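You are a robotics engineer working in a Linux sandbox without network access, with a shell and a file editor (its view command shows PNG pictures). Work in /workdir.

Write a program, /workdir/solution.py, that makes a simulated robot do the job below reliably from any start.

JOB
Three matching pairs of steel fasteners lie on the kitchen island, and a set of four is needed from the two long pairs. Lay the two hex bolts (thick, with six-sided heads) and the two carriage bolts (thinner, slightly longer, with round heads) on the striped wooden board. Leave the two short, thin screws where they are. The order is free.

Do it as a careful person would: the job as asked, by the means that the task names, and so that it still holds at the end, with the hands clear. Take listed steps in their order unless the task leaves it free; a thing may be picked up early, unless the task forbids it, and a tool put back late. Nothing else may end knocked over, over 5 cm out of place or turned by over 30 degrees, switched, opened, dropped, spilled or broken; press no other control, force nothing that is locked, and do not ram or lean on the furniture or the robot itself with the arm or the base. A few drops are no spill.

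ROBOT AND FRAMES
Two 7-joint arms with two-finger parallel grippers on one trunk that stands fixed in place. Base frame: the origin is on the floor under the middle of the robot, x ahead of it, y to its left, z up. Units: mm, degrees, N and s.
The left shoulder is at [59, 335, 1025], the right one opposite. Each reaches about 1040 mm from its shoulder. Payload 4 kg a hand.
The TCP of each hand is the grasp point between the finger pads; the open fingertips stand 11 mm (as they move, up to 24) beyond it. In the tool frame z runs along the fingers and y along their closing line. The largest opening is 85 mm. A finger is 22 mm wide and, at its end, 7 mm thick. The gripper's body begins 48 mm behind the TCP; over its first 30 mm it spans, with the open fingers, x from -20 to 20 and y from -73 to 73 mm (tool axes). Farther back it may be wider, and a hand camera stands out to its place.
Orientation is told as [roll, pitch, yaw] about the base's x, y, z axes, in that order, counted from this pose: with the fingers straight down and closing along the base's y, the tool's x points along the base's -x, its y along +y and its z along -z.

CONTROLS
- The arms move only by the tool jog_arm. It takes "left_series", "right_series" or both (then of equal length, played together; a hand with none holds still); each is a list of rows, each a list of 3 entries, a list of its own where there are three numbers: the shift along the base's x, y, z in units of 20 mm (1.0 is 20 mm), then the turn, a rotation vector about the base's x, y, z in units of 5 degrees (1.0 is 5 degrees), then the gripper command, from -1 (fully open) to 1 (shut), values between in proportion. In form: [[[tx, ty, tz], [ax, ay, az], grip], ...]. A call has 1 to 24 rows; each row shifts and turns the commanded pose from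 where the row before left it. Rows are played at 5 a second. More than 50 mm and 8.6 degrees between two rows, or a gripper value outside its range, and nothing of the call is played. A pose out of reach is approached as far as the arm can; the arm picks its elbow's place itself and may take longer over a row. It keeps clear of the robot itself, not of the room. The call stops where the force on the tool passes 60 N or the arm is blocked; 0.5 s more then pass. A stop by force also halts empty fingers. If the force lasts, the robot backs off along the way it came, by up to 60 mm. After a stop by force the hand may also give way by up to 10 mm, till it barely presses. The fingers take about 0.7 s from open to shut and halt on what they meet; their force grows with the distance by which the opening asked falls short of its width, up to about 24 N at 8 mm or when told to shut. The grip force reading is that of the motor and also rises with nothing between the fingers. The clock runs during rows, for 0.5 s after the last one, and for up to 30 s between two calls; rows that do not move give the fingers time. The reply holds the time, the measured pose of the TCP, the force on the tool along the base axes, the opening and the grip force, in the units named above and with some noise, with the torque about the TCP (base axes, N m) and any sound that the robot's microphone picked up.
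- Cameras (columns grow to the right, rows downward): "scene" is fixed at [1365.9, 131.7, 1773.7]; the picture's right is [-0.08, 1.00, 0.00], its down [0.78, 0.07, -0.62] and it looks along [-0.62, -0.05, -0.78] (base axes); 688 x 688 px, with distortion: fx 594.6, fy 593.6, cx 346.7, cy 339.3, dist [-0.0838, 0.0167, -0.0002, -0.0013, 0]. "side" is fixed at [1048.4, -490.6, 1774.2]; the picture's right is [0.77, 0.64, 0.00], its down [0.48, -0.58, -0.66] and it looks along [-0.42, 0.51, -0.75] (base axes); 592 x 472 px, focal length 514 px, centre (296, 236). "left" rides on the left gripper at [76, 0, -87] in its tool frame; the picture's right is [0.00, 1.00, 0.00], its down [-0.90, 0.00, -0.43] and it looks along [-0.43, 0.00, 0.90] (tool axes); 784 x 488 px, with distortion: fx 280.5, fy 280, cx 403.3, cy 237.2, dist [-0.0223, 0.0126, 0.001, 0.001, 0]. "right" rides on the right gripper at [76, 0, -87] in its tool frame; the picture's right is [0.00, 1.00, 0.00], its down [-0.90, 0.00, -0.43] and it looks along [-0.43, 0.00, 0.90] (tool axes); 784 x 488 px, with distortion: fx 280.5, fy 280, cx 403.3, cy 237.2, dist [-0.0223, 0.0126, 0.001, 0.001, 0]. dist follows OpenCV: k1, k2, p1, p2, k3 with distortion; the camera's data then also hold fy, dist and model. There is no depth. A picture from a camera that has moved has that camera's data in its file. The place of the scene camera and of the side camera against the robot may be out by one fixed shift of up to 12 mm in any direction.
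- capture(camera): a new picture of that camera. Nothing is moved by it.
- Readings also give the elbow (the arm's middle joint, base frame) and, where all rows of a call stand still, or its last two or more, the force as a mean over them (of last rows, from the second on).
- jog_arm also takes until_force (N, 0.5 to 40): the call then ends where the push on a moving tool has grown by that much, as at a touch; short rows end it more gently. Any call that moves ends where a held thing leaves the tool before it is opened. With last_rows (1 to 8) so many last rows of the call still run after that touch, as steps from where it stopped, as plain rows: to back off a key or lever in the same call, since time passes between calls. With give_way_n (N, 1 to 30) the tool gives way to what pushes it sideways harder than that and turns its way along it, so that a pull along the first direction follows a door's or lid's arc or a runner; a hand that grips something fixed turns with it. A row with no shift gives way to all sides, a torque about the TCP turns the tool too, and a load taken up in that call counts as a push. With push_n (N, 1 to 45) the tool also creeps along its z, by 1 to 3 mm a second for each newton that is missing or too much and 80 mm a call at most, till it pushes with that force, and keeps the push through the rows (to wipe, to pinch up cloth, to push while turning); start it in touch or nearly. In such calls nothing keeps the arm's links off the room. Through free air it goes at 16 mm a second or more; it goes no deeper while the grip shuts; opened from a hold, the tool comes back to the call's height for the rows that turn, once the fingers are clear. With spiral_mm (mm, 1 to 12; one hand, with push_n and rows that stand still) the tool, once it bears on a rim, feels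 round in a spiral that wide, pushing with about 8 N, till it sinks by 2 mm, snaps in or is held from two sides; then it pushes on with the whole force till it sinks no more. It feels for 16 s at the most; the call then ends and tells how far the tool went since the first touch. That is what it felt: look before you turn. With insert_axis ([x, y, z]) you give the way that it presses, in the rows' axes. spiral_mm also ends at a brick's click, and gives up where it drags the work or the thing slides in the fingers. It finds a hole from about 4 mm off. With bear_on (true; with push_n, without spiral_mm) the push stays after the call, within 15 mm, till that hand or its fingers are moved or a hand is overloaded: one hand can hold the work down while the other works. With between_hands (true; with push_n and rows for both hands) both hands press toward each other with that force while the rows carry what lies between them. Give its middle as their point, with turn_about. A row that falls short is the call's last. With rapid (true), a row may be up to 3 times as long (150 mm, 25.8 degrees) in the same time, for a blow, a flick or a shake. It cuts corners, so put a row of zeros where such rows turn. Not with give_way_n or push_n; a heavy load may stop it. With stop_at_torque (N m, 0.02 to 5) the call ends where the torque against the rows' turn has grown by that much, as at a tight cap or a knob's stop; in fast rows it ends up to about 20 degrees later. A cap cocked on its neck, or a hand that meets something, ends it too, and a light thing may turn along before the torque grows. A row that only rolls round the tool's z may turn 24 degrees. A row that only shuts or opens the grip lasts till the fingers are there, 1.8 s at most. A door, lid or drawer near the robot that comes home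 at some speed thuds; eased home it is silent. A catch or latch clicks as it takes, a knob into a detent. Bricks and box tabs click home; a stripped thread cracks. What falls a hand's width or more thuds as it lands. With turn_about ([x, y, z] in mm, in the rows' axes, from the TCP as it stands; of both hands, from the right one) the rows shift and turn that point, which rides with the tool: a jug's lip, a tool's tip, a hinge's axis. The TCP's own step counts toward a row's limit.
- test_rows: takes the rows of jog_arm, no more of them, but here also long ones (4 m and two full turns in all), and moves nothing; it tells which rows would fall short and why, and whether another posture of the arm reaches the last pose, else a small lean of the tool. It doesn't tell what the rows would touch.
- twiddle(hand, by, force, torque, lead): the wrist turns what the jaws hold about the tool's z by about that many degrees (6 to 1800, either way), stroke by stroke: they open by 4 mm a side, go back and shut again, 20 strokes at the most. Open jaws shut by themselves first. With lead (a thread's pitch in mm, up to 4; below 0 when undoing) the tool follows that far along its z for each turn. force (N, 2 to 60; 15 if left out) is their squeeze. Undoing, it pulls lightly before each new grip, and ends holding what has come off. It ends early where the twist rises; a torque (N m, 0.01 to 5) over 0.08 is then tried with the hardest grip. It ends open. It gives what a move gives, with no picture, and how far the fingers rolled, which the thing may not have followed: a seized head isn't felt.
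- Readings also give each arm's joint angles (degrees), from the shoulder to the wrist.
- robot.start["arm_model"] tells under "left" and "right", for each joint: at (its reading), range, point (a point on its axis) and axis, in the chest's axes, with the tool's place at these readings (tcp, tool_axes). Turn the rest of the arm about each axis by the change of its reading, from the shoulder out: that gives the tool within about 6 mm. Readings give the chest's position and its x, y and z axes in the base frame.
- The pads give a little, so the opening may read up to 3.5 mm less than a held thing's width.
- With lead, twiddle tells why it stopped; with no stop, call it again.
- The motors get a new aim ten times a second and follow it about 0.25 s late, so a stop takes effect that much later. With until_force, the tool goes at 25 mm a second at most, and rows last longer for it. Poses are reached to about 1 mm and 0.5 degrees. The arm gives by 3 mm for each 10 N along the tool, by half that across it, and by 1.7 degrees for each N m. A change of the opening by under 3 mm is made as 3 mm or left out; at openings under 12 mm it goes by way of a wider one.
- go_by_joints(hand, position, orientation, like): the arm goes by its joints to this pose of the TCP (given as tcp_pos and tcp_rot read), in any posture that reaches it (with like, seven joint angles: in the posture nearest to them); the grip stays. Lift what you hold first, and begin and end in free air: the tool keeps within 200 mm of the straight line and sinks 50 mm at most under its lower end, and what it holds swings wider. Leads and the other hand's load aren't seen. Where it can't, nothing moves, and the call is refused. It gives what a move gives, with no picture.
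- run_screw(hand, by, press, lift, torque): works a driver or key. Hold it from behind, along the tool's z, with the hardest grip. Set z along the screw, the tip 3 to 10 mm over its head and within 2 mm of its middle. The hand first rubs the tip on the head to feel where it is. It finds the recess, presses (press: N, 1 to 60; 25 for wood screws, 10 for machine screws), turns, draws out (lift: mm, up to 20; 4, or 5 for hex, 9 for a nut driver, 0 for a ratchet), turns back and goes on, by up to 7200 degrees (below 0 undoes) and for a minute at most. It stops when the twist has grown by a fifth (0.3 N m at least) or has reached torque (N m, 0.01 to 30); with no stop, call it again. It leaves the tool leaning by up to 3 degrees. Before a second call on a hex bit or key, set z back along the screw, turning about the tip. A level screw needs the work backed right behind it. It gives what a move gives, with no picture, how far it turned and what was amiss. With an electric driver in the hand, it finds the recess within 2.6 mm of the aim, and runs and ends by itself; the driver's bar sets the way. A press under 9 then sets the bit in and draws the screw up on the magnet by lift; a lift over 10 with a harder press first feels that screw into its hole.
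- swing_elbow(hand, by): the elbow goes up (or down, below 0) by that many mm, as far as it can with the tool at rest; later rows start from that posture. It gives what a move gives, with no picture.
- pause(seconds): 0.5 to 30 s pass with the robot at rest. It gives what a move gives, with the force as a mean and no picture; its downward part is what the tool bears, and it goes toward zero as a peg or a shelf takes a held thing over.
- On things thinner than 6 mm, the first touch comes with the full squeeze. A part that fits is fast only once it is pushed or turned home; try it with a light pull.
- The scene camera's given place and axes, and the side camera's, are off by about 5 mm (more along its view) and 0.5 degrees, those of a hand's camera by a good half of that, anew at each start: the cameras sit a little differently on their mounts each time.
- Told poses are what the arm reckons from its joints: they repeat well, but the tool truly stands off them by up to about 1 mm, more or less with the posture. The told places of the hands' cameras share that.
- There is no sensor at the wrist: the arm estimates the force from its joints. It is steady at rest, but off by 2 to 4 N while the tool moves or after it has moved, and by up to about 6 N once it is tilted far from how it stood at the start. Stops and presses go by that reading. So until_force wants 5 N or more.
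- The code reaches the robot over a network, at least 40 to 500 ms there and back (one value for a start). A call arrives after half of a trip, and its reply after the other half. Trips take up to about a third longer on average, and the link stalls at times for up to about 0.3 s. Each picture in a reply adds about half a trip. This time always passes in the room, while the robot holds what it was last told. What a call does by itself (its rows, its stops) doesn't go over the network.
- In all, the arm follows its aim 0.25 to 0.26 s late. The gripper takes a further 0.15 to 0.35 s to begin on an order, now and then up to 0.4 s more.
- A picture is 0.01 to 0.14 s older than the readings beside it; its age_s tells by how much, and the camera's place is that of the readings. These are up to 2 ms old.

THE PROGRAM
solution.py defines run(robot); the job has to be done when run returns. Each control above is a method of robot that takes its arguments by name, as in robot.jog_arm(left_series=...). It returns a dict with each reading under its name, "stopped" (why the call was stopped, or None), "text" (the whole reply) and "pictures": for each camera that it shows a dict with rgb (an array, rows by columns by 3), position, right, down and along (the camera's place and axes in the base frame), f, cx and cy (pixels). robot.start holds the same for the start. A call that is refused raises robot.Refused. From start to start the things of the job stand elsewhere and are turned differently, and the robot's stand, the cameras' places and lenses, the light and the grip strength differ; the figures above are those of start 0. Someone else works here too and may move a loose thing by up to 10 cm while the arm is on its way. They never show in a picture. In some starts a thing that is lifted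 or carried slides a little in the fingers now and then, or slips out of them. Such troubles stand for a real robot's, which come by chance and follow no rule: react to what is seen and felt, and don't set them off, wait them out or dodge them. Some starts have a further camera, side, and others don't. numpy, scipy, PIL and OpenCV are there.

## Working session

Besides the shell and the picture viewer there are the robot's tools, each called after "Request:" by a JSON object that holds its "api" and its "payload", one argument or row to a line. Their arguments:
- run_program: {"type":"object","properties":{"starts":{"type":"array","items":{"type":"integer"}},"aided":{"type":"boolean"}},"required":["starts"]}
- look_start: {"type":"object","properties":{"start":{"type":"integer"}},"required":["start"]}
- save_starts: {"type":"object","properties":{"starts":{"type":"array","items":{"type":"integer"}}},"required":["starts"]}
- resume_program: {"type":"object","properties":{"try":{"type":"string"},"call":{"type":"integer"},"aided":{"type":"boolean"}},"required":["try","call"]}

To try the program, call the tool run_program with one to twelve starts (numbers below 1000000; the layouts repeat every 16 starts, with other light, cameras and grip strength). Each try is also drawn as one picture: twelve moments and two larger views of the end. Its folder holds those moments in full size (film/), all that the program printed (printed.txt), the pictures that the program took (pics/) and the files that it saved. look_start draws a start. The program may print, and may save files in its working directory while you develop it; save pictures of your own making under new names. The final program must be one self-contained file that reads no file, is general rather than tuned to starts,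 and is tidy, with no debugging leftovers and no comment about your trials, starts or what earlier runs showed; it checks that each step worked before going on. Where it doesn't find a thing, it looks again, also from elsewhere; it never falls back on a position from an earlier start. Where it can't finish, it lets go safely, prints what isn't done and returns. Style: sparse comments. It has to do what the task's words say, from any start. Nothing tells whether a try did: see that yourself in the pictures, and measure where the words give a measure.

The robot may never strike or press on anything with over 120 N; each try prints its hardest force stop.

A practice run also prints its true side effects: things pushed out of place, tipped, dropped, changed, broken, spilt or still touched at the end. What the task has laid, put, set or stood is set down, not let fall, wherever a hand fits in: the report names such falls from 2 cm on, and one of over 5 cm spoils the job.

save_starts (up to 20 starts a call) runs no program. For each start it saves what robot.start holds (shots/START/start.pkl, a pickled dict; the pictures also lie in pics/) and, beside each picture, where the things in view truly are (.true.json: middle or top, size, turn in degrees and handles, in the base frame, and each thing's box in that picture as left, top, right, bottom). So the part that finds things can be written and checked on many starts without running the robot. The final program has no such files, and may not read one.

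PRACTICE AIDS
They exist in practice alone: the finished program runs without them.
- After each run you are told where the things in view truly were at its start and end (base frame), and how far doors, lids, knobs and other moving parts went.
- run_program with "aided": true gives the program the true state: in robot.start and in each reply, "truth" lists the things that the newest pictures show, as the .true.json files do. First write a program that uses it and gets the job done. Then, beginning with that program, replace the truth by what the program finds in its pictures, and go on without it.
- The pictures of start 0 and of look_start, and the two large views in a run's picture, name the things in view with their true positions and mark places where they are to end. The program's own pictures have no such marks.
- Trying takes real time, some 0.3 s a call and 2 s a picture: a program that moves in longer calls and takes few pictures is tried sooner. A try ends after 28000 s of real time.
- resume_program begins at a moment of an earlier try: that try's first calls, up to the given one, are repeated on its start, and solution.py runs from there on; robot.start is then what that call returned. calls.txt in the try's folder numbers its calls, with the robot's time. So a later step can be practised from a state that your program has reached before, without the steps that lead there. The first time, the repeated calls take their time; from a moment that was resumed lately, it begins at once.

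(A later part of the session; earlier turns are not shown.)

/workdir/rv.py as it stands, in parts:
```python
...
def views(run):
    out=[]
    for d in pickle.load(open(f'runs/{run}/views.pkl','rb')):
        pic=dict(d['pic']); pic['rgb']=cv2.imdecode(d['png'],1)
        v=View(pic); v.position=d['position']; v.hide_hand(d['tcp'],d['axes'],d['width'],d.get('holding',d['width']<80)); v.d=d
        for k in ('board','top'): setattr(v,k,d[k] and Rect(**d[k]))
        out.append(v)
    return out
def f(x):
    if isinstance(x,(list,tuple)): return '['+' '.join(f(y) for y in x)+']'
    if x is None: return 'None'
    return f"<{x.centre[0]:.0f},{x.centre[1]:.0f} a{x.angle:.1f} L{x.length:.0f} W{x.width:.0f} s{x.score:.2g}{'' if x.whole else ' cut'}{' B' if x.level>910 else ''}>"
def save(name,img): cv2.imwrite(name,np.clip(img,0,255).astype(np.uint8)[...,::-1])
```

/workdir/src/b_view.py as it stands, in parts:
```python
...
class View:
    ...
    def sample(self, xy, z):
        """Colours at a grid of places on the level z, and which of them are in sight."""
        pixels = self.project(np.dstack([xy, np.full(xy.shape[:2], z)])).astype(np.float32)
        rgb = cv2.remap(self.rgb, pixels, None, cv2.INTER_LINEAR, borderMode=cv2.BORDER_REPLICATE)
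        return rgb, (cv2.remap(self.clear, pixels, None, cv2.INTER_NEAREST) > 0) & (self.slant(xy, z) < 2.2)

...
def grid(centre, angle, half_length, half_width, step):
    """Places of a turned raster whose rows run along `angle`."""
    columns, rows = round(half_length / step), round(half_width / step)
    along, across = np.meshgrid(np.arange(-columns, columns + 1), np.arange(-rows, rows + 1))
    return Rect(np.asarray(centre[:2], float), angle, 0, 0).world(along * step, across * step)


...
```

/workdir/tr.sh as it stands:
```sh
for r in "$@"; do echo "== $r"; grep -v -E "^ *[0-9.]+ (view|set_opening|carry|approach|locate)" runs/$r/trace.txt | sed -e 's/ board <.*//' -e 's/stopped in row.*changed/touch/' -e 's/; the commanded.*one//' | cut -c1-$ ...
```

```bash
cd /workdir && cat src/g_job.py src/z_debug.py
```

```text
# ---------------------------------------------------------------- the job

def is_bolt(bar):
    return BOLT_LENGTHS[0] < bar.length < BOLT_LENGTHS[1] and BOLT_WIDTHS[0] < bar.width < BOLT_WIDTHS[1]


def gap(one, other):
    return float(np.linalg.norm(one.centre - other.centre))


def overlap(one, other):
    return min(one.distance(other.centre), other.distance(one.centre)) < 3


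class Job:
    def __init__(self, robot):
        self.robot = robot
        self.arms = [Arm(robot, hand) for hand in HANDS]
        self.active = None
        self.board = self.top = None
        self.bars = []
        self.leads = []
        self.failed = []
        self.twist = 0

    # what is known

    def astride(self, bar):
        """Whether the bar is cut off at the board's edge, as after a slip there."""
        return not bar.whole and np.abs(self.board.distance(bar.spine()[[0, -1]])).min() < 9

    def wanted(self, bar):
        return is_bolt(bar) or self.astride(bar) and bar.length < BOLT_LENGTHS[1]

    def laid(self):
        """Bolts that lie on the board, well within its edges."""
        return [bar for bar in self.on_board() if is_bolt(bar) and self.board.distance(bar.spine()).max() < -9]

    def waiting(self):
        laid = self.laid()
        return [bar for bar in self.bars if self.wanted(bar) and bar not in laid]

    def others(self, bolt):
        return [bar for bar in self.bars if not overlap(bar, bolt)]

    def on_board(self):
        return [bar for bar in self.bars if bar.level == BOARD_Z]

    def forget(self, bolt):
        self.bars = self.others(bolt)

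    # looking

    def fixed_views(self, pictures=None):
        names = [name for name in ("scene", "side") if name in self.robot.start["pictures"]]
        views = [View((pictures or self.robot.capture(camera=name)["pictures"])[name]) for name in names]
        for view, arm in product(views, self.arms):
            view.hide_limbs(arm.limbs())
        return views

    def locate_board(self, views):
        """Search these views for the board, wherever it may be."""
        centre, radius = ((500, 0), 950) if self.board is None else (self.board.centre, 200)
        board = max((find_board(view, centre, radius) for view in views), key=lambda found: found.score)
        if board.score < 0.2:
            return False
        if self.board is None or gap(board, self.board) > 30 or abs(wrap(board.angle - self.board.angle, 180)) > 5:
            self.bars = [bar for bar in self.bars if bar.level == TOP_Z]
            self.board = replace(board, score=0.0)
        return True

    def fit_board(self, view):
        """The board as this view shows it; None if it isn't where it should be."""
        share = view.share_seen(self.board, BOARD_Z)
        if share < 0.35:
            return self.board
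        board = find_board(view, self.board.centre, 36, self.board.angle + np.arange(-4, 5, 2))
        return board if board.score > 0.35 * share else None

    def follow_board(self, view):
        """Keep the board's place from the best close view of it, unless it has moved since."""
        board = self.fit_board(view)
        if board is None:
            self.locate_board(self.fixed_views() + [view])
            board = self.fit_board(view) or self.board
        if board.score > self.board.score or board.score > 0.4 and gap(board, self.board) > 12:
            self.board = board

    def survey(self, views):
        """Align these views on the board; note as leads what they show on the top and the hands haven't seen."""
        for view in views:
            view.position[:2] += self.board.centre - (self.fit_board(view) or self.board).centre
        self.top = self.top or find_top(views, self.board)
        for view in views:
            for bar in bars_on_top(view, self.top.grown(20), self.board, self.top):
                self.add_lead(bar)

    def add_lead(self, bar):
        if any(gap(bar, known) < 32 and known.whole for known in self.bars):
            return
        twins = [lead for lead in self.leads if gap(bar, lead) < 32]
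        self.leads = [lead for lead in self.leads if gap(bar, lead) >= 32]
        self.leads.append(max([bar] + twins, key=self.promise))

    def promise(self, lead):
        """How much a lead looks like a bolt; from 1 on it is worth a visit in any case."""
        return (min(lead.length + 10 * (not lead.whole), 60) / 50 * min(lead.score / 0.3, 1) * min(lead.width / 7, 1)
                * (0.6 if self.top.distance(lead.centre) > -12 else 1))

    def look(self, arm, place, reach=170):
        """Take a picture with the hand and renew what is known round `place` and on the board."""
        view = arm.view()
        self.follow_board(view)
        area = Rect(np.asarray(place[:2], float), 0, 2 * reach, 2 * reach)
        found = [bar for bar in bars_on_top(view, area, self.board, self.top) if bar.score > 0.33]
        found += bars_on_board(view, self.board)
        # A bolt astride the board's edge shows as two pieces; the longer one stands for it.
        pieces = [bar for bar in found if self.astride(bar)]
        found = [bar for bar in found if not any(
            piece.level != bar.level and piece.length > bar.length and gap(piece, bar) < 50 for piece in pieces)
            or bar.whole]
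        for bar in found:
            bar.whole &= view.slant(bar.centre, bar.level) < STEEP
        self.renew(found, [bar for bar in self.bars if not self.in_plain_sight(bar, view, area)])
        return found

    def in_plain_sight(self, bar, view, area):
        """Whether the view must have shown the bar, were it still there."""
        if bar.level == BOARD_Z:
            searched = view.share_seen(self.board, BOARD_Z) > 0.25
        else:
            hidden = self.board.distance(view.along_rays(bar.spine(), TOP_Z, BOARD_Z)).min() < 5
            searched = area.distance(bar.centre) < -30 and not hidden
        return searched and view.slant(bar.centre, bar.level) < STEEP and view.share_seen(bar.grown(12), bar.level) == 1

    def renew(self, found, kept):
        for bar in found:
            twins = [old for old in kept if overlap(old, bar)]
            if bar.whole or self.astride(bar) or not any(old.whole for old in twins):
                kept = [old for old in kept if old not in twins] + [bar]
        self.bars = kept
        self.leads = [lead for lead in self.leads if not any(gap(lead, bar) < 32 and bar.whole for bar in found)]
        for bar in found:
            if not bar.whole and not self.wanted(bar) and bar.level == TOP_Z:
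                self.add_lead(bar)

    # moving

    def nearest_arm(self, place):
        return min(self.arms, key=lambda arm: np.linalg.norm(arm.shoulder[:2] - place))

    def park(self):
        if self.active is not None:
            self.active.rise_to(BOARD_Z + 90)
            self.active.opening = OPEN
            self.active.move(self.active.home)
            self.active = None

    def use(self, arm):
        if self.active is not arm:
            self.park()
        self.active = arm

    def hover(self, place, height, twist=0, arm=None):
        """Bring a hand camera over `place`; gives the arm."""
        arm = arm or self.nearest_arm(place)
        self.use(arm)
        arm.rise_to(TRAVEL_Z)
        arm.opening = OPEN
        heading = arm.outward(place) + (twist or self.twist)
        tilt = float(np.clip((np.linalg.norm(place - arm.shoulder[:2]) - 620) / 6, 20, 45))
        arm.move(Pose(np.append(place - unit(heading) * (30 + 0.35 * height), TOP_Z + height), heading, tilt))
        return arm

    def look_round(self, place, height=140, twist=0, arm=None):
        self.look(self.hover(place, height, twist, arm), place, 200)

    # one bolt

    def by_preference(self):
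        return sorted(self.arms, key=lambda arm: arm is not self.active)

    def failed_at(self, bolt):
        return [grip for place, grip in self.failed if np.linalg.norm(place - bolt.centre) < 40]

    def plan(self, bolt):
        return plan_grip(self.by_preference(), bolt, self.others(bolt), self.board, self.top, self.failed_at(bolt))

    def approach(self, bolt):
        """Come down over the bolt, looking anew at each height; gives it and its grip once it has stayed put."""
        grip, heights = None, []
        for _ in range(9):
            if not heights:
                grip, heights = self.plan(bolt), [70, 28]
                if grip is None:
                    return bolt, None
            arm = grip.arm
            if arm is not self.active or np.linalg.norm(arm.point[:2] - bolt.centre) > 60:
                self.use(arm)
                arm.rise_to(TRAVEL_Z)
            arm.opening = OPEN
            if arm.move(grip.pose(bolt).raised(heights.pop(0))):
                return None, None
            seen = [bar for bar in self.look(arm, bolt.centre) if self.wanted(bar) and gap(bar, bolt) < 25]
            if not seen:
                return None, None
            now = min(seen, key=lambda bar: gap(bar, bolt))
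            now.angle = bolt.angle + wrap(now.angle - bolt.angle, 180)
            along, across = np.abs(bolt.local(now.centre))
            moved = (along > (7 if now.whole else 14) or across > 7 or abs(now.angle - bolt.angle) > 6
                     or now.level != bolt.level)
            if moved or len(heights) == 1 and grip.room(now, self.others(now), self.board) < 0.5:
                heights = []
            elif not heights:
                return now, grip
            bolt = now
        return bolt, None

    def draw_clear(self, bolt):
        """Roll a bolt that no grip fits away from its neighbour, in ever longer strokes of the shut fingertips."""
        stroke = plan_stroke(self.by_preference(), bolt, self.others(bolt), self.board, self.top)
        if stroke is None:
            return
        arm, start, way = stroke
        self.use(arm)
        arm.rise_to(TRAVEL_Z)
        arm.opening = 0.0
        arm.move(start.raised(70))
        for length in (9, 16, 30):
            arm.move(start.raised(30), 20)
            arm.feel_down(start.point[2] + 1)
            arm.move(Pose(arm.aim_point + np.append(length * way, 0), start.heading, start.tilt), 4)
            arm.rise_to(start.point[2] + 30)

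    def pick(self, bolt, grip):
        """Feel for the surface beside the bolt, shut the fingers just above it and lift."""
        arm, goal = grip.arm, grip.pose(bolt)
        swing = (finger_reach(grip.width) - finger_reach(grip.opening)) * unit(grip.tilt)[0]
        touch_z = goal.point[2] - swing - TIP_GAP
        arm.opening = grip.opening
        arm.move(goal.raised(24))
        if arm.move(goal.raised(touch_z + 8 - goal.point[2]), 8, until_force=9) or arm.feel_down(touch_z - 5):
            if arm.point[2] > touch_z + 3:
                return False
            goal = goal.raised(arm.point[2] - touch_z)
        arm.move(goal)
        arm.set_opening(0.0)
        if not grip.holds():
            return False
        return not arm.move(goal.raised(CARRY), 10) and grip.holds()

    def carry(self, grip, goal):
        """Bring the bolt low over the top to just above `goal`, higher only over what lies on the board."""
        held, obstacles = grip.held, self.on_board()

        def height(pose):
            distance = min([bar.distance(pose.point) for bar in obstacles] + [999])
            lift = CARRY + 11 * np.clip((125 - distance) / 50, 0, 1)
            return TOP_Z + AXIS_HEIGHT + lift - (pose.axes @ held)[2]

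        return not grip.arm.move(goal.raised(height(goal) - goal.point[2]), 25, height) and grip.holds()

    def lay(self, grip):
        """Carry the bolt to a free place on the board and set it down by touch."""
        arm = grip.arm
        for _ in range(4):
            goal = plan_laying(grip, self.board, self.top, self.on_board())[1]
            if goal is None or not self.carry(grip, goal):
                return False
            place = (goal.point + goal.axes @ grip.held)[:2]
            self.look(arm, place, 30)
            if (self.board.distance(place) > -45
                    or clearance(goal, hand_points(grip.release, grip.width), self.on_board()) < 3):
                continue
            borne = arm.move(goal.raised(8), 8, until_force=9) or arm.feel_down(goal.point[2] - 7)
            if grip.holds() and arm.point[2] > goal.point[2] + 3:
                arm.feel_down(goal.point[2] - 5, 12)
            if borne:
                return True
            arm.move(goal.raised(25), 10)
            self.locate_board(self.fixed_views())
        return False

    def let_go(self, arm, opening):
        """Open the fingers, but not before what they hold rests on something; then rise clear."""
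        if arm.holding:
            arm.feel_down(TOP_Z + 10)
        if arm.holding:
            arm.set_opening(max(opening, min(arm.width + 15, OPEN)))
        arm.rise_to(TRAVEL_Z)

    def fetch(self, target):
        """One attempt at one bolt; it ends with a look at the place where the bolt should now be."""
        bolt, grip = self.approach(target)
        if bolt is None:
            self.forget(target)
            self.look_round(target.centre)
        elif grip is None:
            if bolt.level == TOP_Z:
                self.draw_clear(bolt)
            self.forget(bolt)
            self.look_round(bolt.centre)
        else:
            arm = grip.arm
            picked = self.pick(bolt, grip)
            self.forget(bolt)
            if not picked:
                self.failed.append((bolt.centre, grip))
            elif self.lay(grip):
                arm.set_opening(grip.release)
            self.let_go(arm, grip.release)
            self.look_round((arm.point + arm.axes @ grip.held)[:2], arm=arm)

    # the whole

    def find_island(self):
        views = self.fixed_views(self.robot.start["pictures"])
        for arm in self.arms:
            arm.unfold()
        views += self.fixed_views()
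        if not self.locate_board(views):
            for arm, heading in product(self.arms, (0, -50, 50)):
                self.use(arm)
                arm.move(Pose(np.append(arm.shoulder[:2] + 520 * unit(heading), 1220), heading, 50))
                views.append(arm.view())
            if not self.locate_board(views):
                return False
        self.follow_board(self.hover(self.board.centre, 220).view())
        self.survey(views)
        return True

    def check_board(self):
        """Count afresh what lies on the board, from further sides if any bolt seems to be missing."""
        expected = len(self.laid())
        self.bars = [bar for bar in self.bars if bar.level == TOP_Z]
        for height, twist in ((200, 0), (170, 40), (170, -40)):
            self.look_round(self.board.centre, height, twist, self.active)
            if len(self.laid()) >= expected:
                break

    def sweep(self):
        """Look over the whole top with the hands, until a bolt turns up."""
        places = self.top.world(*np.meshgrid(np.linspace(-430, 430, 4), (-110, 110))).reshape(-1, 2)
        for place in sorted(places, key=lambda place: place[1]):
            if len(self.waiting()) + len(self.laid()) < BOLTS:
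                self.look_round(place, 200)

    def clear_known(self, least_promise):
        """Fetch the bolts seen and visit the leads, the nearest first."""
        for _ in range(16):
            waiting = self.waiting()
            leads = [lead for lead in self.leads if self.promise(lead) >= least_promise]
            if len(waiting) + len(self.laid()) >= BOLTS:
                leads = []
            if not waiting + leads:
                return
            here = (self.active or self.arms[0]).point[:2]
            target = min(waiting + leads, key=lambda bar: np.linalg.norm(bar.centre - here)
                         + 2000 * (self.nearest_arm(bar.centre) is not self.active))
            if target in waiting:
                self.fetch(target)
            else:
                self.look_round(target.centre)
                self.leads = [lead for lead in self.leads if gap(lead, target) > 32]

    def work(self):
        if not self.find_island():
            return
        for round_, self.twist in enumerate((0, 30, -30, 55, -55)):
            if round_ > 0:
                self.bars = self.on_board()
                self.survey(self.fixed_views())
            self.clear_known(1.0 if round_ == 0 else 0.5)
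            if round_ > 1:
                self.sweep()
                self.clear_known(0.5)
            self.check_board()
            self.park()
            if len(self.laid()) >= BOLTS:
                return


def run(robot):
    job = Job(robot)
    try:
        job.work()
    except robot.Refused as refusal:
        print("A move was refused:", refusal)
    if job.active is not None:
        job.let_go(job.active, OPEN)
        job.park()
    if job.board is None:
        print("Not done: the striped board wasn't found.")
    elif len(job.laid()) < BOLTS:
        print(f"Not done: only {len(job.laid())} of the {BOLTS} long bolts were seen to lie on the board.")
    else:
        print("Done: the four long bolts lie on the board.")


# ---- development trace
import pickle, sys, time
_LOG = open('trace.txt', 'w'); _REC = []; _run = run; _S = {}
def _f(x):
    if isinstance(x, Rect): return f"<{x.centre[0]:.0f},{x.centre[1]:.0f} a{x.angle:.0f} L{x.length:.0f} W{x.width:.0f} s{x.score:.2g}{'' if x.whole else ' cut'}{' B' if x.level>910 else ''}>"
    if isinstance(x, Grip): return f"G({x.arm.hand[0]} {'END' if x.endwise else 'across'} turn{x.turn} t{x.tilt} sl{x.slide} o{x.opening})"
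    if isinstance(x, Arm): return x.hand[0]
    if isinstance(x, Pose): return f"P({np.round(x.point,1)} h{x.heading:.0f} t{x.tilt:.0f})"
    if isinstance(x, (list, tuple)): return '[' + ' '.join(_f(y) for y in x) + ']'
    if isinstance(x, np.ndarray): return str(np.round(x))
    if isinstance(x, (View, dict)): return 'v'
    if isinstance(x, float): return f'{x:.1f}'
    return str(x)
def _say(*a): print(f"{_S.get('clock',0):6.1f}", *a, file=_LOG, flush=True)
def _trace(cls, name, extra=None):
    f = getattr(cls, name)
    def g(self, *a, **k):
        r = f(self, *a, **k); _say(name, _f(a), '->', _f(r), extra(self) if extra else ''); return r
    setattr(cls, name, g)
for n in ('plan', 'approach', 'pick', 'carry', 'lay', 'locate_board', 'check_board', 'sweep', 'draw_clear'): _trace(Job, n)
_trace(Job, 'look', lambda j: 'board ' + _f(j.board))
_trace(Job, 'survey', lambda j: _f(j.top) + ' leads ' + ' '.join(_f(l) + f'{j.promise(l):.2f}' for l in j.leads))
_trace(Arm, 'feel_down', lambda a: f"z {a.point[2]:.1f} F {a.reply[a.hand+'_contact_force']}")
_trace(Arm, 'set_opening', lambda a: f"w {a.width} z {a.point[2]:.1f} F {a.reply[a.hand+'_contact_force']}")
_play = Arm.play
def _p(self, rows, **k):
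    r = _play(self, rows, **k); _S['clock'] = self.reply['clock']
    if r and 'as much as was asked' not in r: _say('STOP', r, self.point, self.width)
    snd = [l for l in self.reply['text'].split('\n') if 'sound' in l or 'heard' in l]
    if snd: _say('SOUND', snd)
    if not r and np.linalg.norm(self.point - self.aim_point) > 2: _say('LAG', np.round(self.point - self.aim_point, 1), self.reply[self.hand + '_joint angles'])
    return r and r[:60]
Arm.play = _p
_view = Arm.view
def _v(self):
    v = _view(self); j = _S['job']
    _REC.append(dict(pic={k: x for k, x in v.camera.items() if k != 'rgb'}, position=v.position, tcp=self.point, axes=self.axes, width=self.width, hand=self.hand, board=j.board, top=j.top, clock=_S.get('clock', 0), holding=self.holding, truth=_S.get('truth'), png=cv2.imencode('.png', np.asarray(v.camera['rgb']))[1]))
    _say('view', len(_REC) - 1, ' '.join(f"{t['name'][0]}({t['centre'][0]:.0f},{t['centre'][1]:.0f},{t['centre'][2]:.0f} a{wrap(t['yaw']+90,180):.0f} t{t['tilt']} d{j.board.distance(np.array(t['centre'])):.0f})" for t in (_S.get('truth') or []) if 'bolt' in t['name'] and j.board and abs(j.board.distance(np.array(t['centre'])))<50), self.hand[0], np.round(self.point), self.reply[self.hand + '_joint angles'])
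    return v
Arm.view = _v
_init = Job.__init__
class _R:
    def __init__(s, r): s.r = r
    def __getattr__(s, n): return getattr(s.r, n)
    def capture(s, **k):
        x = s.r.capture(**k); _S['truth'] = x.get('truth'); return x
def _i(self, r): _init(self, _R(r)); _S['job'] = self
Job.__init__ = _i
def run(robot):
    _S['drops'] = list(globals().get('DROPS', []))
    try: _run(robot)
    finally:
        j = _S['job']; _say('end', _f(j.bars))
        for d in _REC:
            for k in ('board', 'top'): d[k] = d[k] and vars(d[k])
        pickle.dump(_REC, open('views.pkl', 'wb'))

_lay = Job.lay
def _drop(self, grip):
    if not _S['drops'] or _S.get('just'):
        _S['just'] = False
        return _lay(self, grip)
    off, ang, lift = _S['drops'].pop(0); arm = grip.arm; b = self.board
    here = (arm.point + arm.axes @ grip.held)[:2]
    goal = plan_laying(grip, b, self.top, self.on_board())[1]
    line = np.linspace(here, goal.point[:2], 600); p = line[np.argmin(np.abs(b.distance(line) - off))]
    n = bearing([b.distance(p + (1, 0)) - b.distance(p), b.distance(p + (0, 1)) - b.distance(p)])
    h = n + 90 + ang - 90 * grip.endwise; h = arm.outward(p) + wrap(h - arm.outward(p), 180)
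    pose = arm.within_reach(pose_holding(grip.held, p, TOP_Z, h, grip.tilt).raised(lift))
    arm.move(pose.raised(10), 25); arm.move(pose); arm.set_opening(grip.release); _say('DROP', off, ang, np.round(p)); _S['just'] = True
    return False
Job.lay = _drop
```

```bash
cd /workdir && ls runs/009_start9 | head; W=260 sh tr.sh 009_start9 | head -70; grep -n -E "DROP|draw_clear" runs/009_start9/trace.txt | head -30
```

```text
calls.txt
film
film.png
pics
printed.txt
solution.py
trace.txt
views.pkl
== 009_start9
  24.7 survey [[v v v v]] -> None <706,-69 a90 L1100 W480 s3.1> leads <481,-187 a51 L67 W18 s0.28 cut>1.14 <726,325 a71 L66 W10 s0.66>1.20 <568,-152 a-54 L44 W10 s0.65>0.88 <635,-255 a16 L68 W16 s0.65>1.20 <646,-393 a-80 L64 W16 s0.55>1.20 <597,412 a-78 L65 W1
  35.0 look [r [ 635. -255.] 200] -> [<568,-150 a-48 L40 W7 s0.99> <640,-252 a16 L60 W11 s0.95> <647,-390 a-84 L58 W14 s0.84>]
  35.0 plan [<640,-252 a16 L60 W11 s0.95>] -> G(r across turn0 t15 sl0 o38) 
  37.2 look [r [ 640. -252.]] -> [<637,-253 a16 L63 W11 s1.2> <651,-390 a-81 L61 W14 s0.54 cut>]
  39.1 look [r [ 637. -253.]] -> [<637,-253 a16 L64 W11 s1.3>]
  45.5 feel_down [919.5] -> True z 924.6 F [-0.2, -0.9, -0.6]
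  49.5 pick [<637,-253 a16 L64 W11 s1.3> G(r across turn0 t15 sl0 o38)] -> True 
  53.1 DROP 8 0 [ 663. -200.]
  55.8 look [r [ 663. -199.] 200] -> [<667,-199 a2 L61 W10 s1> <570,-152 a-48 L37 W7 s0.83 cut>]
  55.8 plan [<667,-199 a2 L61 W10 s1>] -> G(r END turn85 t0 sl-7 o85.0) 
  59.8 look [r [ 667. -199.]] -> [<572,-149 a-52 L40 W13 s1>]
  63.5 look [r [ 667. -199.] 200] -> [<667,-199 a1 L60 W10 s1.1> <570,-152 a-50 L38 W7 s0.83 cut>]
  63.5 plan [<667,-199 a1 L60 W10 s1.1>] -> G(r END turn85 t0 sl-7 o85.0) 
  67.4 look [r [ 667. -199.]] -> [<572,-150 a-52 L41 W13 s1>]
  71.0 look [r [ 667. -199.] 200] -> [<667,-199 a2 L59 W10 s1.1> <570,-152 a-50 L38 W7 s0.8 cut>]
  71.0 plan [<667,-199 a2 L59 W10 s1.1>] -> G(r END turn85 t0 sl-7 o85.0) 
  74.9 look [r [ 667. -199.]] -> [<572,-150 a-52 L41 W13 s0.95>]
  78.5 look [r [ 667. -199.] 200] -> [<667,-198 a1 L60 W10 s1.1> <570,-152 a-50 L39 W7 s0.83 cut>]
  78.5 plan [<667,-198 a1 L60 W10 s1.1>] -> G(r END turn85 t0 sl-7 o85.0) 
  82.4 look [r [ 667. -198.]] -> [<572,-149 a-50 L40 W13 s0.99>]
  85.9 look [r [ 667. -198.] 200] -> [<667,-198 a2 L60 W11 s1.1> <570,-152 a-50 L38 W7 s0.76 cut>]
  85.9 plan [<667,-198 a2 L60 W11 s1.1>] -> G(r END turn85 t0 sl-7 o85.0) 
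  89.8 look [r [ 667. -198.]] -> [<572,-149 a-52 L39 W13 s0.97>]
  93.4 look [r [ 667. -198.] 200] -> [<667,-199 a2 L60 W11 s1.1> <570,-152 a-50 L38 W7 s0.88 cut>]
  93.4 plan [<667,-199 a2 L60 W11 s1.1>] -> G(r END turn85 t0 sl-7 o85.0) 
  97.3 LAG [-1.1  1.5 -1.3] [5.3, 47.8, -17.7, 45.9, 13.0, 87.9, 68.8]
  97.3 look [r [ 667. -199.]] -> [<573,-150 a-52 L41 W13 s1>]
 101.0 look [r [ 667. -199.] 200] -> [<667,-198 a2 L60 W10 s1.1> <570,-152 a-50 L39 W7 s0.85 cut>]
 101.0 plan [<667,-198 a2 L60 W10 s1.1>] -> G(r END turn85 t0 sl-7 o85.0) 
 104.9 look [r [ 667. -198.]] -> [<572,-149 a-52 L39 W13 s0.98>]
 108.5 look [r [ 667. -198.] 200] -> [<667,-198 a2 L60 W10 s1.1> <570,-152 a-50 L38 W7 s0.79 cut>]
 108.5 plan [<667,-198 a2 L60 W10 s1.1>] -> G(r END turn85 t0 sl-7 o85.0) 
 112.4 look [r [ 667. -198.]] -> [<572,-150 a-52 L40 W13 s0.98>]
 116.0 look [r [ 667. -198.] 200] -> [<667,-198 a2 L60 W10 s1.1> <570,-152 a-50 L38 W7 s0.82 cut>]
 116.0 plan [<667,-198 a2 L60 W10 s1.1>] -> G(r END turn85 t0 sl-7 o85.0) 
 120.0 look [r [ 667. -198.]] -> [<572,-150 a-52 L39 W13 s1>]
 123.6 look [r [ 667. -198.] 200] -> [<667,-199 a2 L60 W11 s1.1> <570,-152 a-50 L38 W7 s0.87 cut>]
 123.6 plan [<667,-199 a2 L60 W11 s1.1>] -> G(r END turn85 t0 sl-7 o85.0) 
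 127.5 look [r [ 667. -199.]] -> [<572,-149 a-52 L40 W13 s1>]
 131.1 look [r [ 667. -199.] 200] -> [<667,-199 a1 L60 W10 s1.1> <570,-153 a-50 L38 W7 s0.87 cut>]
 131.1 plan [<667,-199 a1 L60 W10 s1.1>] -> G(r END turn85 t0 sl-7 o85.0) 
 135.0 look [r [ 667. -199.]] -> [<572,-149 a-52 L40 W13 s0.98>]
 138.5 look [r [ 667. -199.] 200] -> [<668,-198 a2 L61 W10 s1.1> <570,-152 a-50 L38 W7 s0.82 cut>]
 138.5 plan [<668,-198 a2 L61 W10 s1.1>] -> G(r END turn85 t0 sl-7 o85.0) 
 142.6 look [r [ 668. -198.]] -> [<572,-149 a-51 L40 W13 s1>]
 146.3 look [r [ 668. -198.] 200] -> [<667,-198 a2 L60 W10 s1.1> <570,-152 a-50 L37 W7 s0.84 cut>]
 146.3 plan [<667,-198 a2 L60 W10 s1.1>] -> G(r END turn85 t0 sl-7 o85.0) 
 150.3 look [r [ 667. -198.]] -> [<572,-149 a-52 L40 W13 s0.99>]
 153.9 LAG [-2.4  0.5  0.5] [8.1, 18.7, -5.4, 88.6, 2.1, 52.6, -1.1]
 153.9 look [r [ 667. -198.] 200] -> [<667,-198 a2 L60 W10 s1.1> <570,-152 a-50 L39 W7 s0.87 cut>]
 153.9 plan [<667,-198 a2 L60 W10 s1.1>] -> G(r END turn85 t0 sl-7 o85.0) 
 157.8 LAG [-2.2  0.3 -0.8] [4.8, 47.3, -18.3, 46.8, 13.1, 87.3, 68.4]
 157.8 look [r [ 667. -198.]] -> [<572,-149 a-52 L40 W13 s0.98>]
 161.3 LAG [-2.3 -0.1  0.1] [6.7, 18.7, -7.2, 88.7, 2.9, 52.6, -1.5]
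 161.3 look [r [ 667. -198.] 200] -> [<667,-198 a2 L60 W10 s1.1> <570,-152 a-50 L39 W7 s0.83 cut>]
 164.1 LAG [-2.2  1.4 -0.4] [20.0, 32.5, -9.8, 60.1, 7.3, 58.3, -3.9]
 165.1 LAG [-2.4  0.4 -0.5] [19.8, 32.4, -9.9, 60.3, 7.3, 58.1, -3.9]
 165.1 look [r [778.   3.] 200] -> []
 165.1 check_board [] -> None 
 169.2 survey [[v v]] -> None <706,-69 a90 L1100 W480 s3.1> leads <481,-187 a51 L67 W18 s0.28 cut>1.14 <666,-204 a2 L73 W7 s0.5>1.20 <726,325 a71 L66 W10 s0.66>1.20 <568,-152 a-54 L44 W10 s0.65>0.88 <646,-393 a-80 L64 W16 s0.56>1.20 <598,411 a-78 L66 W12 s0.47
 174.0 look [l [598. 411.] 200] -> [<725,319 a68 L66 W16 s1.2> <601,405 a-77 L66 W10 s0.84>]
 174.0 plan [<601,405 a-77 L66 W10 s0.84>] -> G(l across turn180 t15 sl0 o38) 
 177.6 look [l [601. 405.]] -> [<601,405 a-78 L67 W10 s1.1>]
 179.6 look [l [601. 405.]] -> [<601,404 a-78 L67 W10 s1.3>]
 185.7 feel_down [919.5] -> True z 924.4 F [0.2, -3.0, 0.5]
 189.8 pick [<601,404 a-78 L67 W10 s1.3> G(l across turn180 t15 sl0 o38)] -> True 
 194.1 look [l [749.  16.] 30] -> []
 198.1 feel_down [944.5] -> True z 951.2 F [2.1, -0.9, 0.5]
 198.1 lay [G(l across turn180 t15 sl0 o38)] -> True 
16:  53.1 DROP 8 0 [ 663. -200.]
144: 224.9 DROP 5 10 [736. 196.]
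```

```bash
cd /workdir && cat rv.py sm.py; grep -n -E "DROP|draw_clear" runs/009_start4/trace.txt | head -30
```

```text
import pickle, numpy as np, cv2, re, glob, os
from lib import *
def views(run):
    out=[]
    for d in pickle.load(open(f'runs/{run}/views.pkl','rb')):
        pic=dict(d['pic']); pic['rgb']=cv2.imdecode(d['png'],1)
        v=View(pic); v.position=d['position']; v.hide_hand(d['tcp'],d['axes'],d['width'],d.get('holding',d['width']<80)); v.d=d
        for k in ('board','top'): setattr(v,k,d[k] and Rect(**d[k]))
        out.append(v)
    return out
def f(x):
    if isinstance(x,(list,tuple)): return '['+' '.join(f(y) for y in x)+']'
    if x is None: return 'None'
    return f"<{x.centre[0]:.0f},{x.centre[1]:.0f} a{x.angle:.1f} L{x.length:.0f} W{x.width:.0f} s{x.score:.2g}{'' if x.whole else ' cut'}{' B' if x.level>910 else ''}>"
def save(name,img): cv2.imwrite(name,np.clip(img,0,255).astype(np.uint8)[...,::-1])
import sys,glob,re
for p in sys.argv[1:]:
  for r in sorted(glob.glob(f'runs/{p}_*'),key=lambda r:int(r.split('start')[1])):
    L=open(r+'/trace.txt').read().split('\n'); c=lambda pat:sum(bool(re.search(pat,l)) for l in L)
    grips=' '.join(re.search(r'G\((.*?)\)',l).group(1).replace('across','a').replace('turn','').replace(' sl0','').replace(' o38','').replace(' o85.0','').replace(' ','/')+('' if 'True' in l else '!') for l in L if ' pick ' in l)
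    print(r[5:],L[-2].split()[0],'views',c(' view '),'lost',c(r'approach.*\[None'),'noplan',c(r'approach.*> None\]'),'slip',c('left the tool'),'stop',c('STOP')-c('left the tool'),'layF',c(' lay .*False'),'chk',c('check_board'),'sweep',c(' sweep'),'snd',c('SOUND'),'|',grips)
17:  54.0 DROP 8 0 [ 814. -250.]
25:  82.2 draw_clear [<808,-251 a12 L61 W10 s0.77>] -> None 
33: 109.8 draw_clear [<808,-251 a12 L62 W10 s0.83>] -> None 
41: 137.4 draw_clear [<808,-251 a12 L62 W10 s0.79>] -> None 
49: 165.6 draw_clear [<808,-251 a12 L62 W10 s0.79>] -> None 
57: 193.7 draw_clear [<808,-251 a12 L61 W10 s0.81>] -> None 
65: 222.1 draw_clear [<808,-251 a12 L62 W10 s0.8>] -> None 
73: 250.4 draw_clear [<808,-251 a12 L61 W10 s0.8>] -> None 
81: 278.8 draw_clear [<808,-251 a12 L61 W10 s0.8>] -> None 
89: 306.6 draw_clear [<808,-251 a12 L61 W10 s0.8>] -> None 
97: 334.8 draw_clear [<808,-251 a12 L61 W10 s0.79>] -> None 
105: 363.0 draw_clear [<808,-251 a12 L62 W10 s0.77>] -> None 
113: 392.1 draw_clear [<808,-251 a12 L61 W10 s0.84>] -> None 
121: 420.0 draw_clear [<808,-251 a12 L61 W10 s0.8>] -> None 
129: 447.8 draw_clear [<808,-251 a12 L61 W10 s0.84>] -> None 
167: 518.9 DROP 5 10 [812. 164.]
175: 547.5 draw_clear [<806,172 a14 L66 W8 s0.74>] -> None 
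183: 576.8 draw_clear [<806,172 a14 L66 W8 s0.81>] -> None 
191: 606.8 draw_clear [<806,172 a14 L66 W8 s0.86>] -> None 
220: 676.5 draw_clear [<808,-251 a13 L61 W10 s0.72>] -> None 
228: 705.2 draw_clear [<808,-250 a13 L61 W11 s0.74>] -> None 
236: 733.7 draw_clear [<808,-251 a13 L61 W10 s0.76>] -> None 
244: 762.1 draw_clear [<808,-251 a13 L61 W11 s0.76>] -> None 
252: 792.3 draw_clear [<808,-251 a13 L61 W11 s0.72>] -> None 
260: 821.1 draw_clear [<808,-251 a13 L61 W10 s0.73>] -> None 
321: 926.7 draw_clear [<807,-251 a12 L60 W11 s1.1>] -> None 
362: 999.3 draw_clear [<807,-251 a12 L60 W11 s1.2>] -> None 
376:1033.5 draw_clear [<807,-251 a12 L60 W11 s1.1>] -> None 
428:1103.0 DROP 12 0 [ 735. -261.]
444:1158.2 draw_clear [<741,-258 a13 L61 W11 s1.3>] -> None 
```

```bash
cd /workdir && sed -n 14,36p runs/009_start4/trace.txt | cut -c1-260; sed -n 165,186p runs/009_start4/trace.txt | cut -c1-260; sed -n 425,470p runs/009_start4/trace.txt | cut -c1-230; sed -n 16,24p runs/009_start9/trace.txt | cut -c1-260;  sed -n 144,160p runs/009_start9/trace.txt | cut -c1-260
```

```text
  48.0 set_opening [0.0] -> None w 10.1 z 929.1 F [0.6, 0.4, 0.1]
  49.8 pick [<830,-379 a2 L61 W11 s1.5> G(r across turn0 t20 sl0 o38)] -> True 
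  54.0 set_opening [30.0] -> None w 30.0 z 955.6 F [0.0, 0.9, 1.1]
  54.0 DROP 8 0 [ 814. -250.]
  57.1 view 4 h(808,-252,909 a13 t0 d8) r [ 736. -259. 1041.] [4.6, 35.8, -2.4, 61.7, 1.5, 59.2, 0.1]
  57.1 look [r [ 814. -250.] 200] -> [<808,-251 a12 L61 W10 s0.77>] board <803,-40 a102 L380 W250 s0.69>
  57.1 plan [<808,-251 a12 L61 W10 s0.77>] -> None 
  57.1 approach [<808,-251 a12 L61 W10 s0.77>] -> [<808,-251 a12 L61 W10 s0.77> None] 
  64.8 feel_down [928.3] -> True z 942.8 F [-1.6, 0.0, 3.3]
  71.4 feel_down [928.3] -> True z 942.9 F [-1.0, -0.8, 3.0]
  78.8 feel_down [928.3] -> True z 942.6 F [-0.1, 1.1, 2.4]
  82.2 draw_clear [<808,-251 a12 L61 W10 s0.77>] -> None 
  84.9 view 5 h(808,-252,909 a13 t0 d18) r [ 729. -260. 1040.] [4.6, 35.5, -2.3, 61.9, 1.4, 60.3, -0.1]
  84.9 look [r [ 808. -251.] 200] -> [<808,-251 a12 L62 W10 s0.83>] board <803,-40 a102 L380 W250 s0.69>
  84.9 plan [<808,-251 a12 L62 W10 s0.83>] -> None 
  84.9 approach [<808,-251 a12 L62 W10 s0.83>] -> [<808,-251 a12 L62 W10 s0.83> None] 
  92.0 feel_down [928.3] -> True z 942.7 F [-0.7, 0.8, 2.5]
  99.1 feel_down [928.3] -> True z 942.8 F [0.3, 1.4, 1.3]
 106.4 feel_down [928.3] -> True z 942.6 F [-0.9, 1.4, 1.4]
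 109.8 draw_clear [<808,-251 a12 L62 W10 s0.83>] -> None 
 112.5 view 6 h(808,-252,909 a13 t0 d18) r [ 729. -260. 1040.] [4.6, 35.5, -2.2, 62.0, 1.3, 60.2, 0.2]
 112.5 look [r [ 808. -251.] 200] -> [<808,-251 a12 L62 W10 s0.79>] board <803,-40 a102 L380 W250 s0.69>
 112.5 plan [<808,-251 a12 L62 W10 s0.79>] -> None 
 513.8 pick [<865,395 a-12 L67 W8 s1.4> G(l across turn0 t25 sl0 o38)] -> True 
 518.9 set_opening [30.0] -> None w 30.0 z 954.5 F [2.7, 1.3, -0.1]
 518.9 DROP 5 10 [812. 164.]
 522.0 view 28 h(808,-252,909 a13 t0 d20) c(807,172,907 a13 t0 d14) l [ 735.  140. 1040.] [23.0, 42.2, 1.2, 50.7, 16.1, 68.3, -43.0]
 522.0 look [l [811. 164.] 200] -> [<806,172 a14 L66 W8 s0.74> <763,12 a-26 L35 W8 s0 cut B>] board <803,-38 a102 L380 W250 s0.81>
 522.0 plan [<806,172 a14 L66 W8 s0.74>] -> None 
 522.0 approach [<806,172 a14 L66 W8 s0.74>] -> [<806,172 a14 L66 W8 s0.74> None] 
 529.8 feel_down [928.6] -> True z 940.2 F [3.2, 4.5, 0.7]
 536.8 feel_down [928.6] -> True z 943.1 F [2.2, 0.1, 0.0]
 544.1 feel_down [928.6] -> True z 939.5 F [2.5, 1.0, 0.4]
 547.5 draw_clear [<806,172 a14 L66 W8 s0.74>] -> None 
 550.2 view 29 h(808,-252,909 a13 t0 d20) c(807,172,907 a13 t0 d14) l [ 732.  147. 1041.] [22.4, 41.4, 2.0, 51.7, 14.3, 68.2, -41.9]
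 550.2 look [l [806. 172.] 200] -> [<806,172 a14 L66 W8 s0.81> <760,13 a-26 L43 W8 s0 cut B>] board <803,-38 a102 L380 W250 s0.81>
 550.2 plan [<806,172 a14 L66 W8 s0.81>] -> None 
 550.2 approach [<806,172 a14 L66 W8 s0.81>] -> [<806,172 a14 L66 W8 s0.81> None] 
 558.6 feel_down [928.6] -> True z 938.2 F [0.5, 4.8, -2.1]
 565.8 feel_down [928.6] -> True z 943.2 F [3.0, 1.5, 1.7]
 573.3 feel_down [928.6] -> True z 938.5 F [2.3, 3.2, -0.8]
 576.8 draw_clear [<806,172 a14 L66 W8 s0.81>] -> None 
 579.4 view 30 h(808,-252,909 a13 t0 d20) c(807,172,907 a13 t0 d14) l [ 730.  147. 1041.] [23.3, 41.5, 3.5, 51.6, 13.4, 68.4, -42.2]
 579.4 look [l [806. 172.] 200] -> [<806,172 a14 L66 W8 s0.86> <761,13 a-24 L42 W9 s0 cut B>] board <803,-38 a102 L380 W250 s0.81>
 579.4 plan [<806,172 a14 L66 W8 s0.86>] -> None 
1096.4 set_opening [0.0] -> None w 10.1 z 927.1 F [-1.3, -0.1, 2.1]
1098.2 pick [<686,-408 a-34 L63 W15 s1.5> G(r across turn0 t15 sl0 o38)] -> True 
1103.0 set_opening [30.0] -> None w 29.7 z 954.4 F [-0.7, 0.2, 0.8]
1103.0 DROP 12 0 [ 735. -261.]
1106.2 view 91 h(742,-259,909 a14 t0 d12) h(808,-252,909 a13 t0 d20) r [ 662. -230. 1040.] [20.3, 30.7, 8.1, 69.8, 9.1, 64.0, -40.4]
1106.2 look [r [ 734. -261.] 200] -> [<803,-36 a63 L79 W10 s0 B> <747,22 a-23 L68 W12 s0 cut B>] board <803,-38 a103 L380 W250 s0.82>
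1109.1 view 92 h(742,-259,909 a14 t0 d12) h(808,-252,909 a13 t0 d20) r [ 704.  -24. 1099.] [36.1, 41.3, 6.6, 43.9, 15.2, 72.4, -41.7]
1109.1 look [r [803. -38.] 200] -> [<802,-38 a61 L70 W9 s0 B> <747,21 a-25 L67 W7 s0 B>] board <803,-38 a103 L380 W250 s0.82>
1109.1 check_board [] -> None 
1113.4 survey [[v v]] -> None <739,-34 a90 L1100 W480 s2.6> leads <600,-114 a-56 L36 W11 s0.25>0.60 <808,-256 a15 L62 W6 s0.49>0.94 <599,36 a88 L40 W11 s0.34>0.81
1119.5 view 93 h(742,-259,909 a14 t0 d12) h(808,-252,909 a13 t0 d20) l [5.28e+02 1.00e+00 1.04e+03] [43.7, 31.6, -2.8, 68.2, 21.6, 74.9, -76.7]
1119.5 look [l [599.  36.] 200] -> [<603,-116 a-50 L45 W7 s0.98> <600,34 a-89 L40 W8 s0.55>] board <803,-38 a103 L380 W250 s0.82>
1127.1 view 94 h(742,-259,909 a14 t0 d12) h(808,-252,909 a13 t0 d20) r [ 769. -326. 1039.] [-8.9, 57.5, -3.0, 18.8, -17.7, 95.1, 66.0]
1127.1 look [r [ 808. -256.] 200] -> [<741,-258 a13 L61 W11 s1.3> <807,-250 a13 L61 W11 s0.82>] board <803,-38 a103 L380 W250 s0.82>
1127.1 plan [<741,-258 a13 L61 W11 s1.3>] -> None 
1127.1 approach [<741,-258 a13 L61 W11 s1.3>] -> [<741,-258 a13 L61 W11 s1.3> None] 
1140.8 feel_down [927.1] -> True z 942.3 F [0.7, -0.5, 0.9]
1147.6 feel_down [927.1] -> True z 942.2 F [-0.1, -1.4, 2.4]
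1154.8 feel_down [927.1] -> True z 942.3 F [0.5, -0.3, 1.2]
1158.2 draw_clear [<741,-258 a13 L61 W11 s1.3>] -> None 
1161.8 view 95 h(691,-281,909 a13 t0 d44) h(808,-252,909 a13 t0 d20) r [ 705. -328. 1040.] [-11.4, 43.4, -6.4, 47.0, -14.5, 82.7, 69.4]
1161.8 look [r [ 741. -258.] 200] -> [<690,-280 a12 L61 W11 s1.1> <599,-115 a-50 L38 W7 s0.91> <808,-250 a13 L63 W16 s0.84>] board <803,-38 a103 L380 W250 s0.82>
1161.8 plan [<690,-280 a12 L61 W11 s1.1>] -> G(r across turn0 t15 sl0 o38) 
1165.3 view 96 h(691,-281,909 a13 t0 d44) h(808,-252,909 a13 t0 d20) r [ 687. -282.  998.] [8.0, 35.4, 9.5, 67.9, -9.9, 62.8, 15.1]
1165.3 look [r [ 690. -280.]] -> [<689,-281 a13 L62 W11 s1.4> <809,-249 a12 L63 W14 s1>] board <803,-38 a103 L380 W250 s0.82>
1167.3 view 97 h(691,-281,909 a13 t0 d44) h(808,-252,909 a13 t0 d20) r [ 686. -282.  955.] [7.5, 37.1, 8.6, 72.9, -10.3, 56.1, 16.6]
1167.3 look [r [ 689. -281.]] -> [<689,-281 a13 L63 W11 s1.4> <792,-207 a-77 L52 W9 s0 cut B>] board <803,-38 a103 L380 W250 s0.82>
1167.3 approach [<690,-280 a12 L61 W11 s1.1>] -> [<689,-281 a13 L63 W11 s1.4> G(r across turn0 t15 sl0 o38)] 
1173.5 feel_down [919.5] -> True z 924.6 F [-0.2, 0.3, 3.2]
1175.9 set_opening [0.0] -> None w 10.1 z 927.6 F [-0.9, 0.0, 0.9]
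1177.7 pick [<689,-281 a13 L63 W11 s1.4> G(r across turn0 t15 sl0 o38)] -> True 
1180.2 carry [G(r across turn0 t15 sl0 o38) P([ 777.5 -130.   951.5] h16 t15)] -> True 
1180.2 view 98 h(808,-252,909 a13 t0 d20) r [ 777. -130.  976.] [17.7, 56.2, 9.3, 30.9, -8.6, 78.1, 2.7]
1180.2 look [r [ 781. -129.] 30] -> [<803,-37 a65 L73 W10 s0 B> <747,22 a-23 L71 W9 s0 B>] board <803,-38 a103 L380 W250 s0.82>
1184.8 feel_down [944.5] -> True z 951.6 F [0.3, -0.1, 3.1]
1184.8 lay [G(r across turn0 t15 sl0 o38)] -> True 
1186.2 set_opening [30.0] -> None w 29.7 z 951.5 F [0.4, -0.1, 2.7]
1190.0 view 99 h(808,-252,909 a13 t0 d20) r [ 754. -204. 1039.] [0.1, 56.6, -8.4, 21.0, -12.8, 93.8, 65.1]
1190.0 look [r [ 781. -129.] 200] -> [<799,-251 a13 L44 W15 s0.62 cut> <801,-40 a64 L64 W10 s0 cut B> <785,-128 a16 L61 W9 s0 B>] board <803,-38 a103 L380 W250 s0.82>
1190.0 plan [<792,-207 a-77 L52 W9 s0 cut B>] -> G(r across turn24 t35 sl0 o38) 
1195.7 view 100 h(808,-252,909 a13 t0 d20) r [ 788. -203. 1020.] [30.0, 61.6, 39.1, 22.5, -2.0, 87.0, -66.3]
1195.7 look [r [ 792. -207.]] -> [<807,-252 a12 L60 W11 s0.69>] board <803,-38 a103 L380 W250 s0.82>
1195.7 approach [<792,-207 a-77 L52 W9 s0 cut B>] -> [None None] 
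1200.6 view 101 h(808,-252,909 a13 t0 d20) r [ 758. -278. 1039.] [-5.6, 55.5, -7.2, 22.9, -13.0, 93.5, 65.2]
1200.6 look [r [ 792. -207.] 200] -> [<807,-251 a12 L60 W10 s0.73> <785,-127 a14 L60 W11 s0 B>] board <803,-38 a103 L380 W250 s0.82>
1200.6 plan [<807,-251 a12 L60 W10 s0.73>] -> None 
  53.1 DROP 8 0 [ 663. -200.]
  55.8 view 4 h(665,-199,909 a1 t0 d8) r [ 586. -217. 1040.] [8.5, 18.3, -4.4, 89.1, 1.5, 52.4, -0.4]
  55.8 look [r [ 663. -199.] 200] -> [<667,-199 a2 L61 W10 s1> <570,-152 a-48 L37 W7 s0.83 cut>] board <778,3 a92 L380 W250 s0.87>
  55.8 plan [<667,-199 a2 L61 W10 s1>] -> G(r END turn85 t0 sl-7 o85.0) 
  59.8 view 5 h(665,-199,909 a1 t0 d8) r [ 667. -206.  989.] [5.2, 47.9, -17.3, 45.6, 12.5, 88.1, 69.6]
  59.8 look [r [ 667. -199.]] -> [<572,-149 a-52 L40 W13 s1>] board <778,3 a92 L380 W250 s0.87>
  59.8 approach [<667,-199 a2 L61 W10 s1>] -> [None None] 
  63.5 view 6 h(665,-199,909 a1 t0 d8) r [ 589. -215. 1040.] [8.8, 18.8, -4.3, 88.5, 1.8, 52.6, -0.8]
  63.5 look [r [ 667. -199.] 200] -> [<667,-199 a1 L60 W10 s1.1> <570,-152 a-50 L38 W7 s0.83 cut>] board <778,3 a92 L380 W250 s0.87>
 224.9 DROP 5 10 [736. 196.]
 227.6 view 42 h(665,-199,909 a1 t0 d8) c(732,204,907 a13 t0 d13) l [ 662.  172. 1040.] [26.1, 32.5, 10.1, 66.7, 7.0, 65.1, -39.0]
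 227.6 look [l [737. 197.] 200] -> [<733,204 a13 L67 W8 s0.73> <753,14 a-21 L66 W10 s0 B>] board <778,3 a92 L380 W250 s0.87>
 227.6 plan [<733,204 a13 L67 W8 s0.73>] -> G(l END turn265 t10 sl-7 o85.0) 
 234.2 view 43 h(665,-199,909 a1 t0 d8) c(732,204,907 a13 t0 d13) l [732. 214. 990.] [1.8, 58.7, -18.0, 23.6, 5.5, 95.6, 71.7]
 234.2 look [l [733. 204.]] -> [<734,204 a14 L64 W10 s0.84 cut>] board <778,3 a92 L380 W250 s0.87>
 235.9 view 44 h(665,-199,909 a1 t0 d8) c(732,204,907 a13 t0 d13) l [733. 213. 948.] [0.8, 58.5, -18.0, 32.0, 5.4, 87.7, 71.3]
 235.9 look [l [734. 204.]] -> [<741,206 a14 L50 W10 s0.82 cut>] board <778,3 a92 L380 W250 s0.87>
 235.9 approach [<733,204 a13 L67 W8 s0.73>] -> [None None] 
 241.0 view 45 h(665,-199,909 a1 t0 d8) c(732,204,907 a13 t0 d13) l [ 659.  178. 1040.] [25.7, 31.6, 10.0, 68.2, 7.1, 64.4, -38.9]
 241.0 look [l [733. 204.] 200] -> [<733,204 a13 L66 W8 s0.67> <752,14 a-21 L65 W10 s0 B>] board <778,3 a92 L380 W250 s0.87>
 241.0 plan [<733,204 a13 L66 W8 s0.67>] -> G(l END turn265 t10 sl-7 o85.0) 
 247.7 view 46 h(665,-199,909 a1 t0 d8) c(732,204,907 a13 t0 d13) l [732. 213. 991.] [2.2, 59.3, -17.9, 22.0, 5.7, 96.7, 71.6]
 247.7 look [l [733. 204.]] -> [<735,204 a14 L62 W10 s0.84 cut>] board <778,3 a92 L380 W250 s0.87>
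 249.3 view 47 h(665,-199,909 a1 t0 d8) c(732,204,907 a13 t0 d13) l [733. 213. 948.] [0.9, 58.2, -18.0, 32.5, 5.6, 87.2, 71.1]
 249.3 look [l [735. 204.]] -> [<739,205 a14 L53 W10 s0.82 cut>] board <778,3 a92 L380 W250 s0.87>
 249.3 approach [<733,204 a13 L66 W8 s0.67>] -> [<739,205 a14 L53 W10 s0.82 cut> G(l END turn265 t10 sl-7 o85.0)] 
```

```bash
cd /workdir && cat ds.py | head -40; cat > t9.py <<'E'
from rv import *
import sys
vs=views('009_start4')
for i in (3,4,5,6,28,29,91,94):
    v=vs[i]; t=[x for x in v.d['truth'] if 'board' in x['name']]
    print(i,f(v.board),[(x['name'],x['centre'],x['yaw'],x['size']) for x in t])
def top(v,c,z=906.5,h=70):
    xy=grid(np.array(c,float),0,h,h,0.35); rgb,seen=v.sample(xy,z); return rgb*np.where(seen,1,0.6)[...,None]
save('o.png',np.vstack([np.hstack([top(vs[i],(808,-245)) for i in (4,5,94)]),np.hstack([top(vs[i],(806,168)) for i in (28,29,30)])]))
E
python3 t9.py
```

```text
from rv import *
import sys
def things(v):
    t=v.d.get('truth')
    if not t: return []
    t=t['things'] if isinstance(t,dict) else t
    return [x for x in t if 'size' in x and ('bolt' in x['name'] or 'screw' in x['name'])]
def trect(t): return Rect(np.array(t['centre'][:2]),t['yaw']+90,t['size'][1],t['size'][0],level=BOARD_Z if t['centre'][2]>922 else TOP_Z)
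def match(bar,T):
    for t in T:
        r=trect(t)
        if r.distance(bar.centre)<2 and abs(wrap(r.angle-bar.angle,180))<25 and r.level==bar.level: return t
3 <805,-50 a102.5 L380 W250 s0.42> [('striped board', [803.0, -40.0, 912.0], 13.0, [250.0, 380.0, 24.0])]
4 <805,-50 a102.5 L380 W250 s0.42> [('striped board', [803.0, -40.0, 912.0], 13.0, [250.0, 380.0, 24.0])]
5 <803,-40 a102.5 L380 W250 s0.69> [('striped board', [803.0, -40.0, 912.0], 13.0, [250.0, 380.0, 24.0])]
6 <803,-40 a102.5 L380 W250 s0.69> [('striped board', [803.0, -40.0, 912.0], 13.0, [250.0, 380.0, 24.0])]
28 <803,-38 a102.5 L380 W250 s0.81> [('striped board', [803.0, -40.0, 912.0], 13.0, [250.0, 380.0, 24.0])]
29 <803,-38 a102.5 L380 W250 s0.81> [('striped board', [803.0, -40.0, 912.0], 13.0, [250.0, 380.0, 24.0])]
91 <803,-38 a103.0 L380 W250 s0.82> [('striped board', [803.0, -40.0, 912.0], 13.0, [250.0, 380.0, 24.0])]
94 <803,-38 a103.0 L380 W250 s0.82> [('striped board', [803.0, -40.0, 912.0], 13.0, [250.0, 380.0, 24.0])]
```

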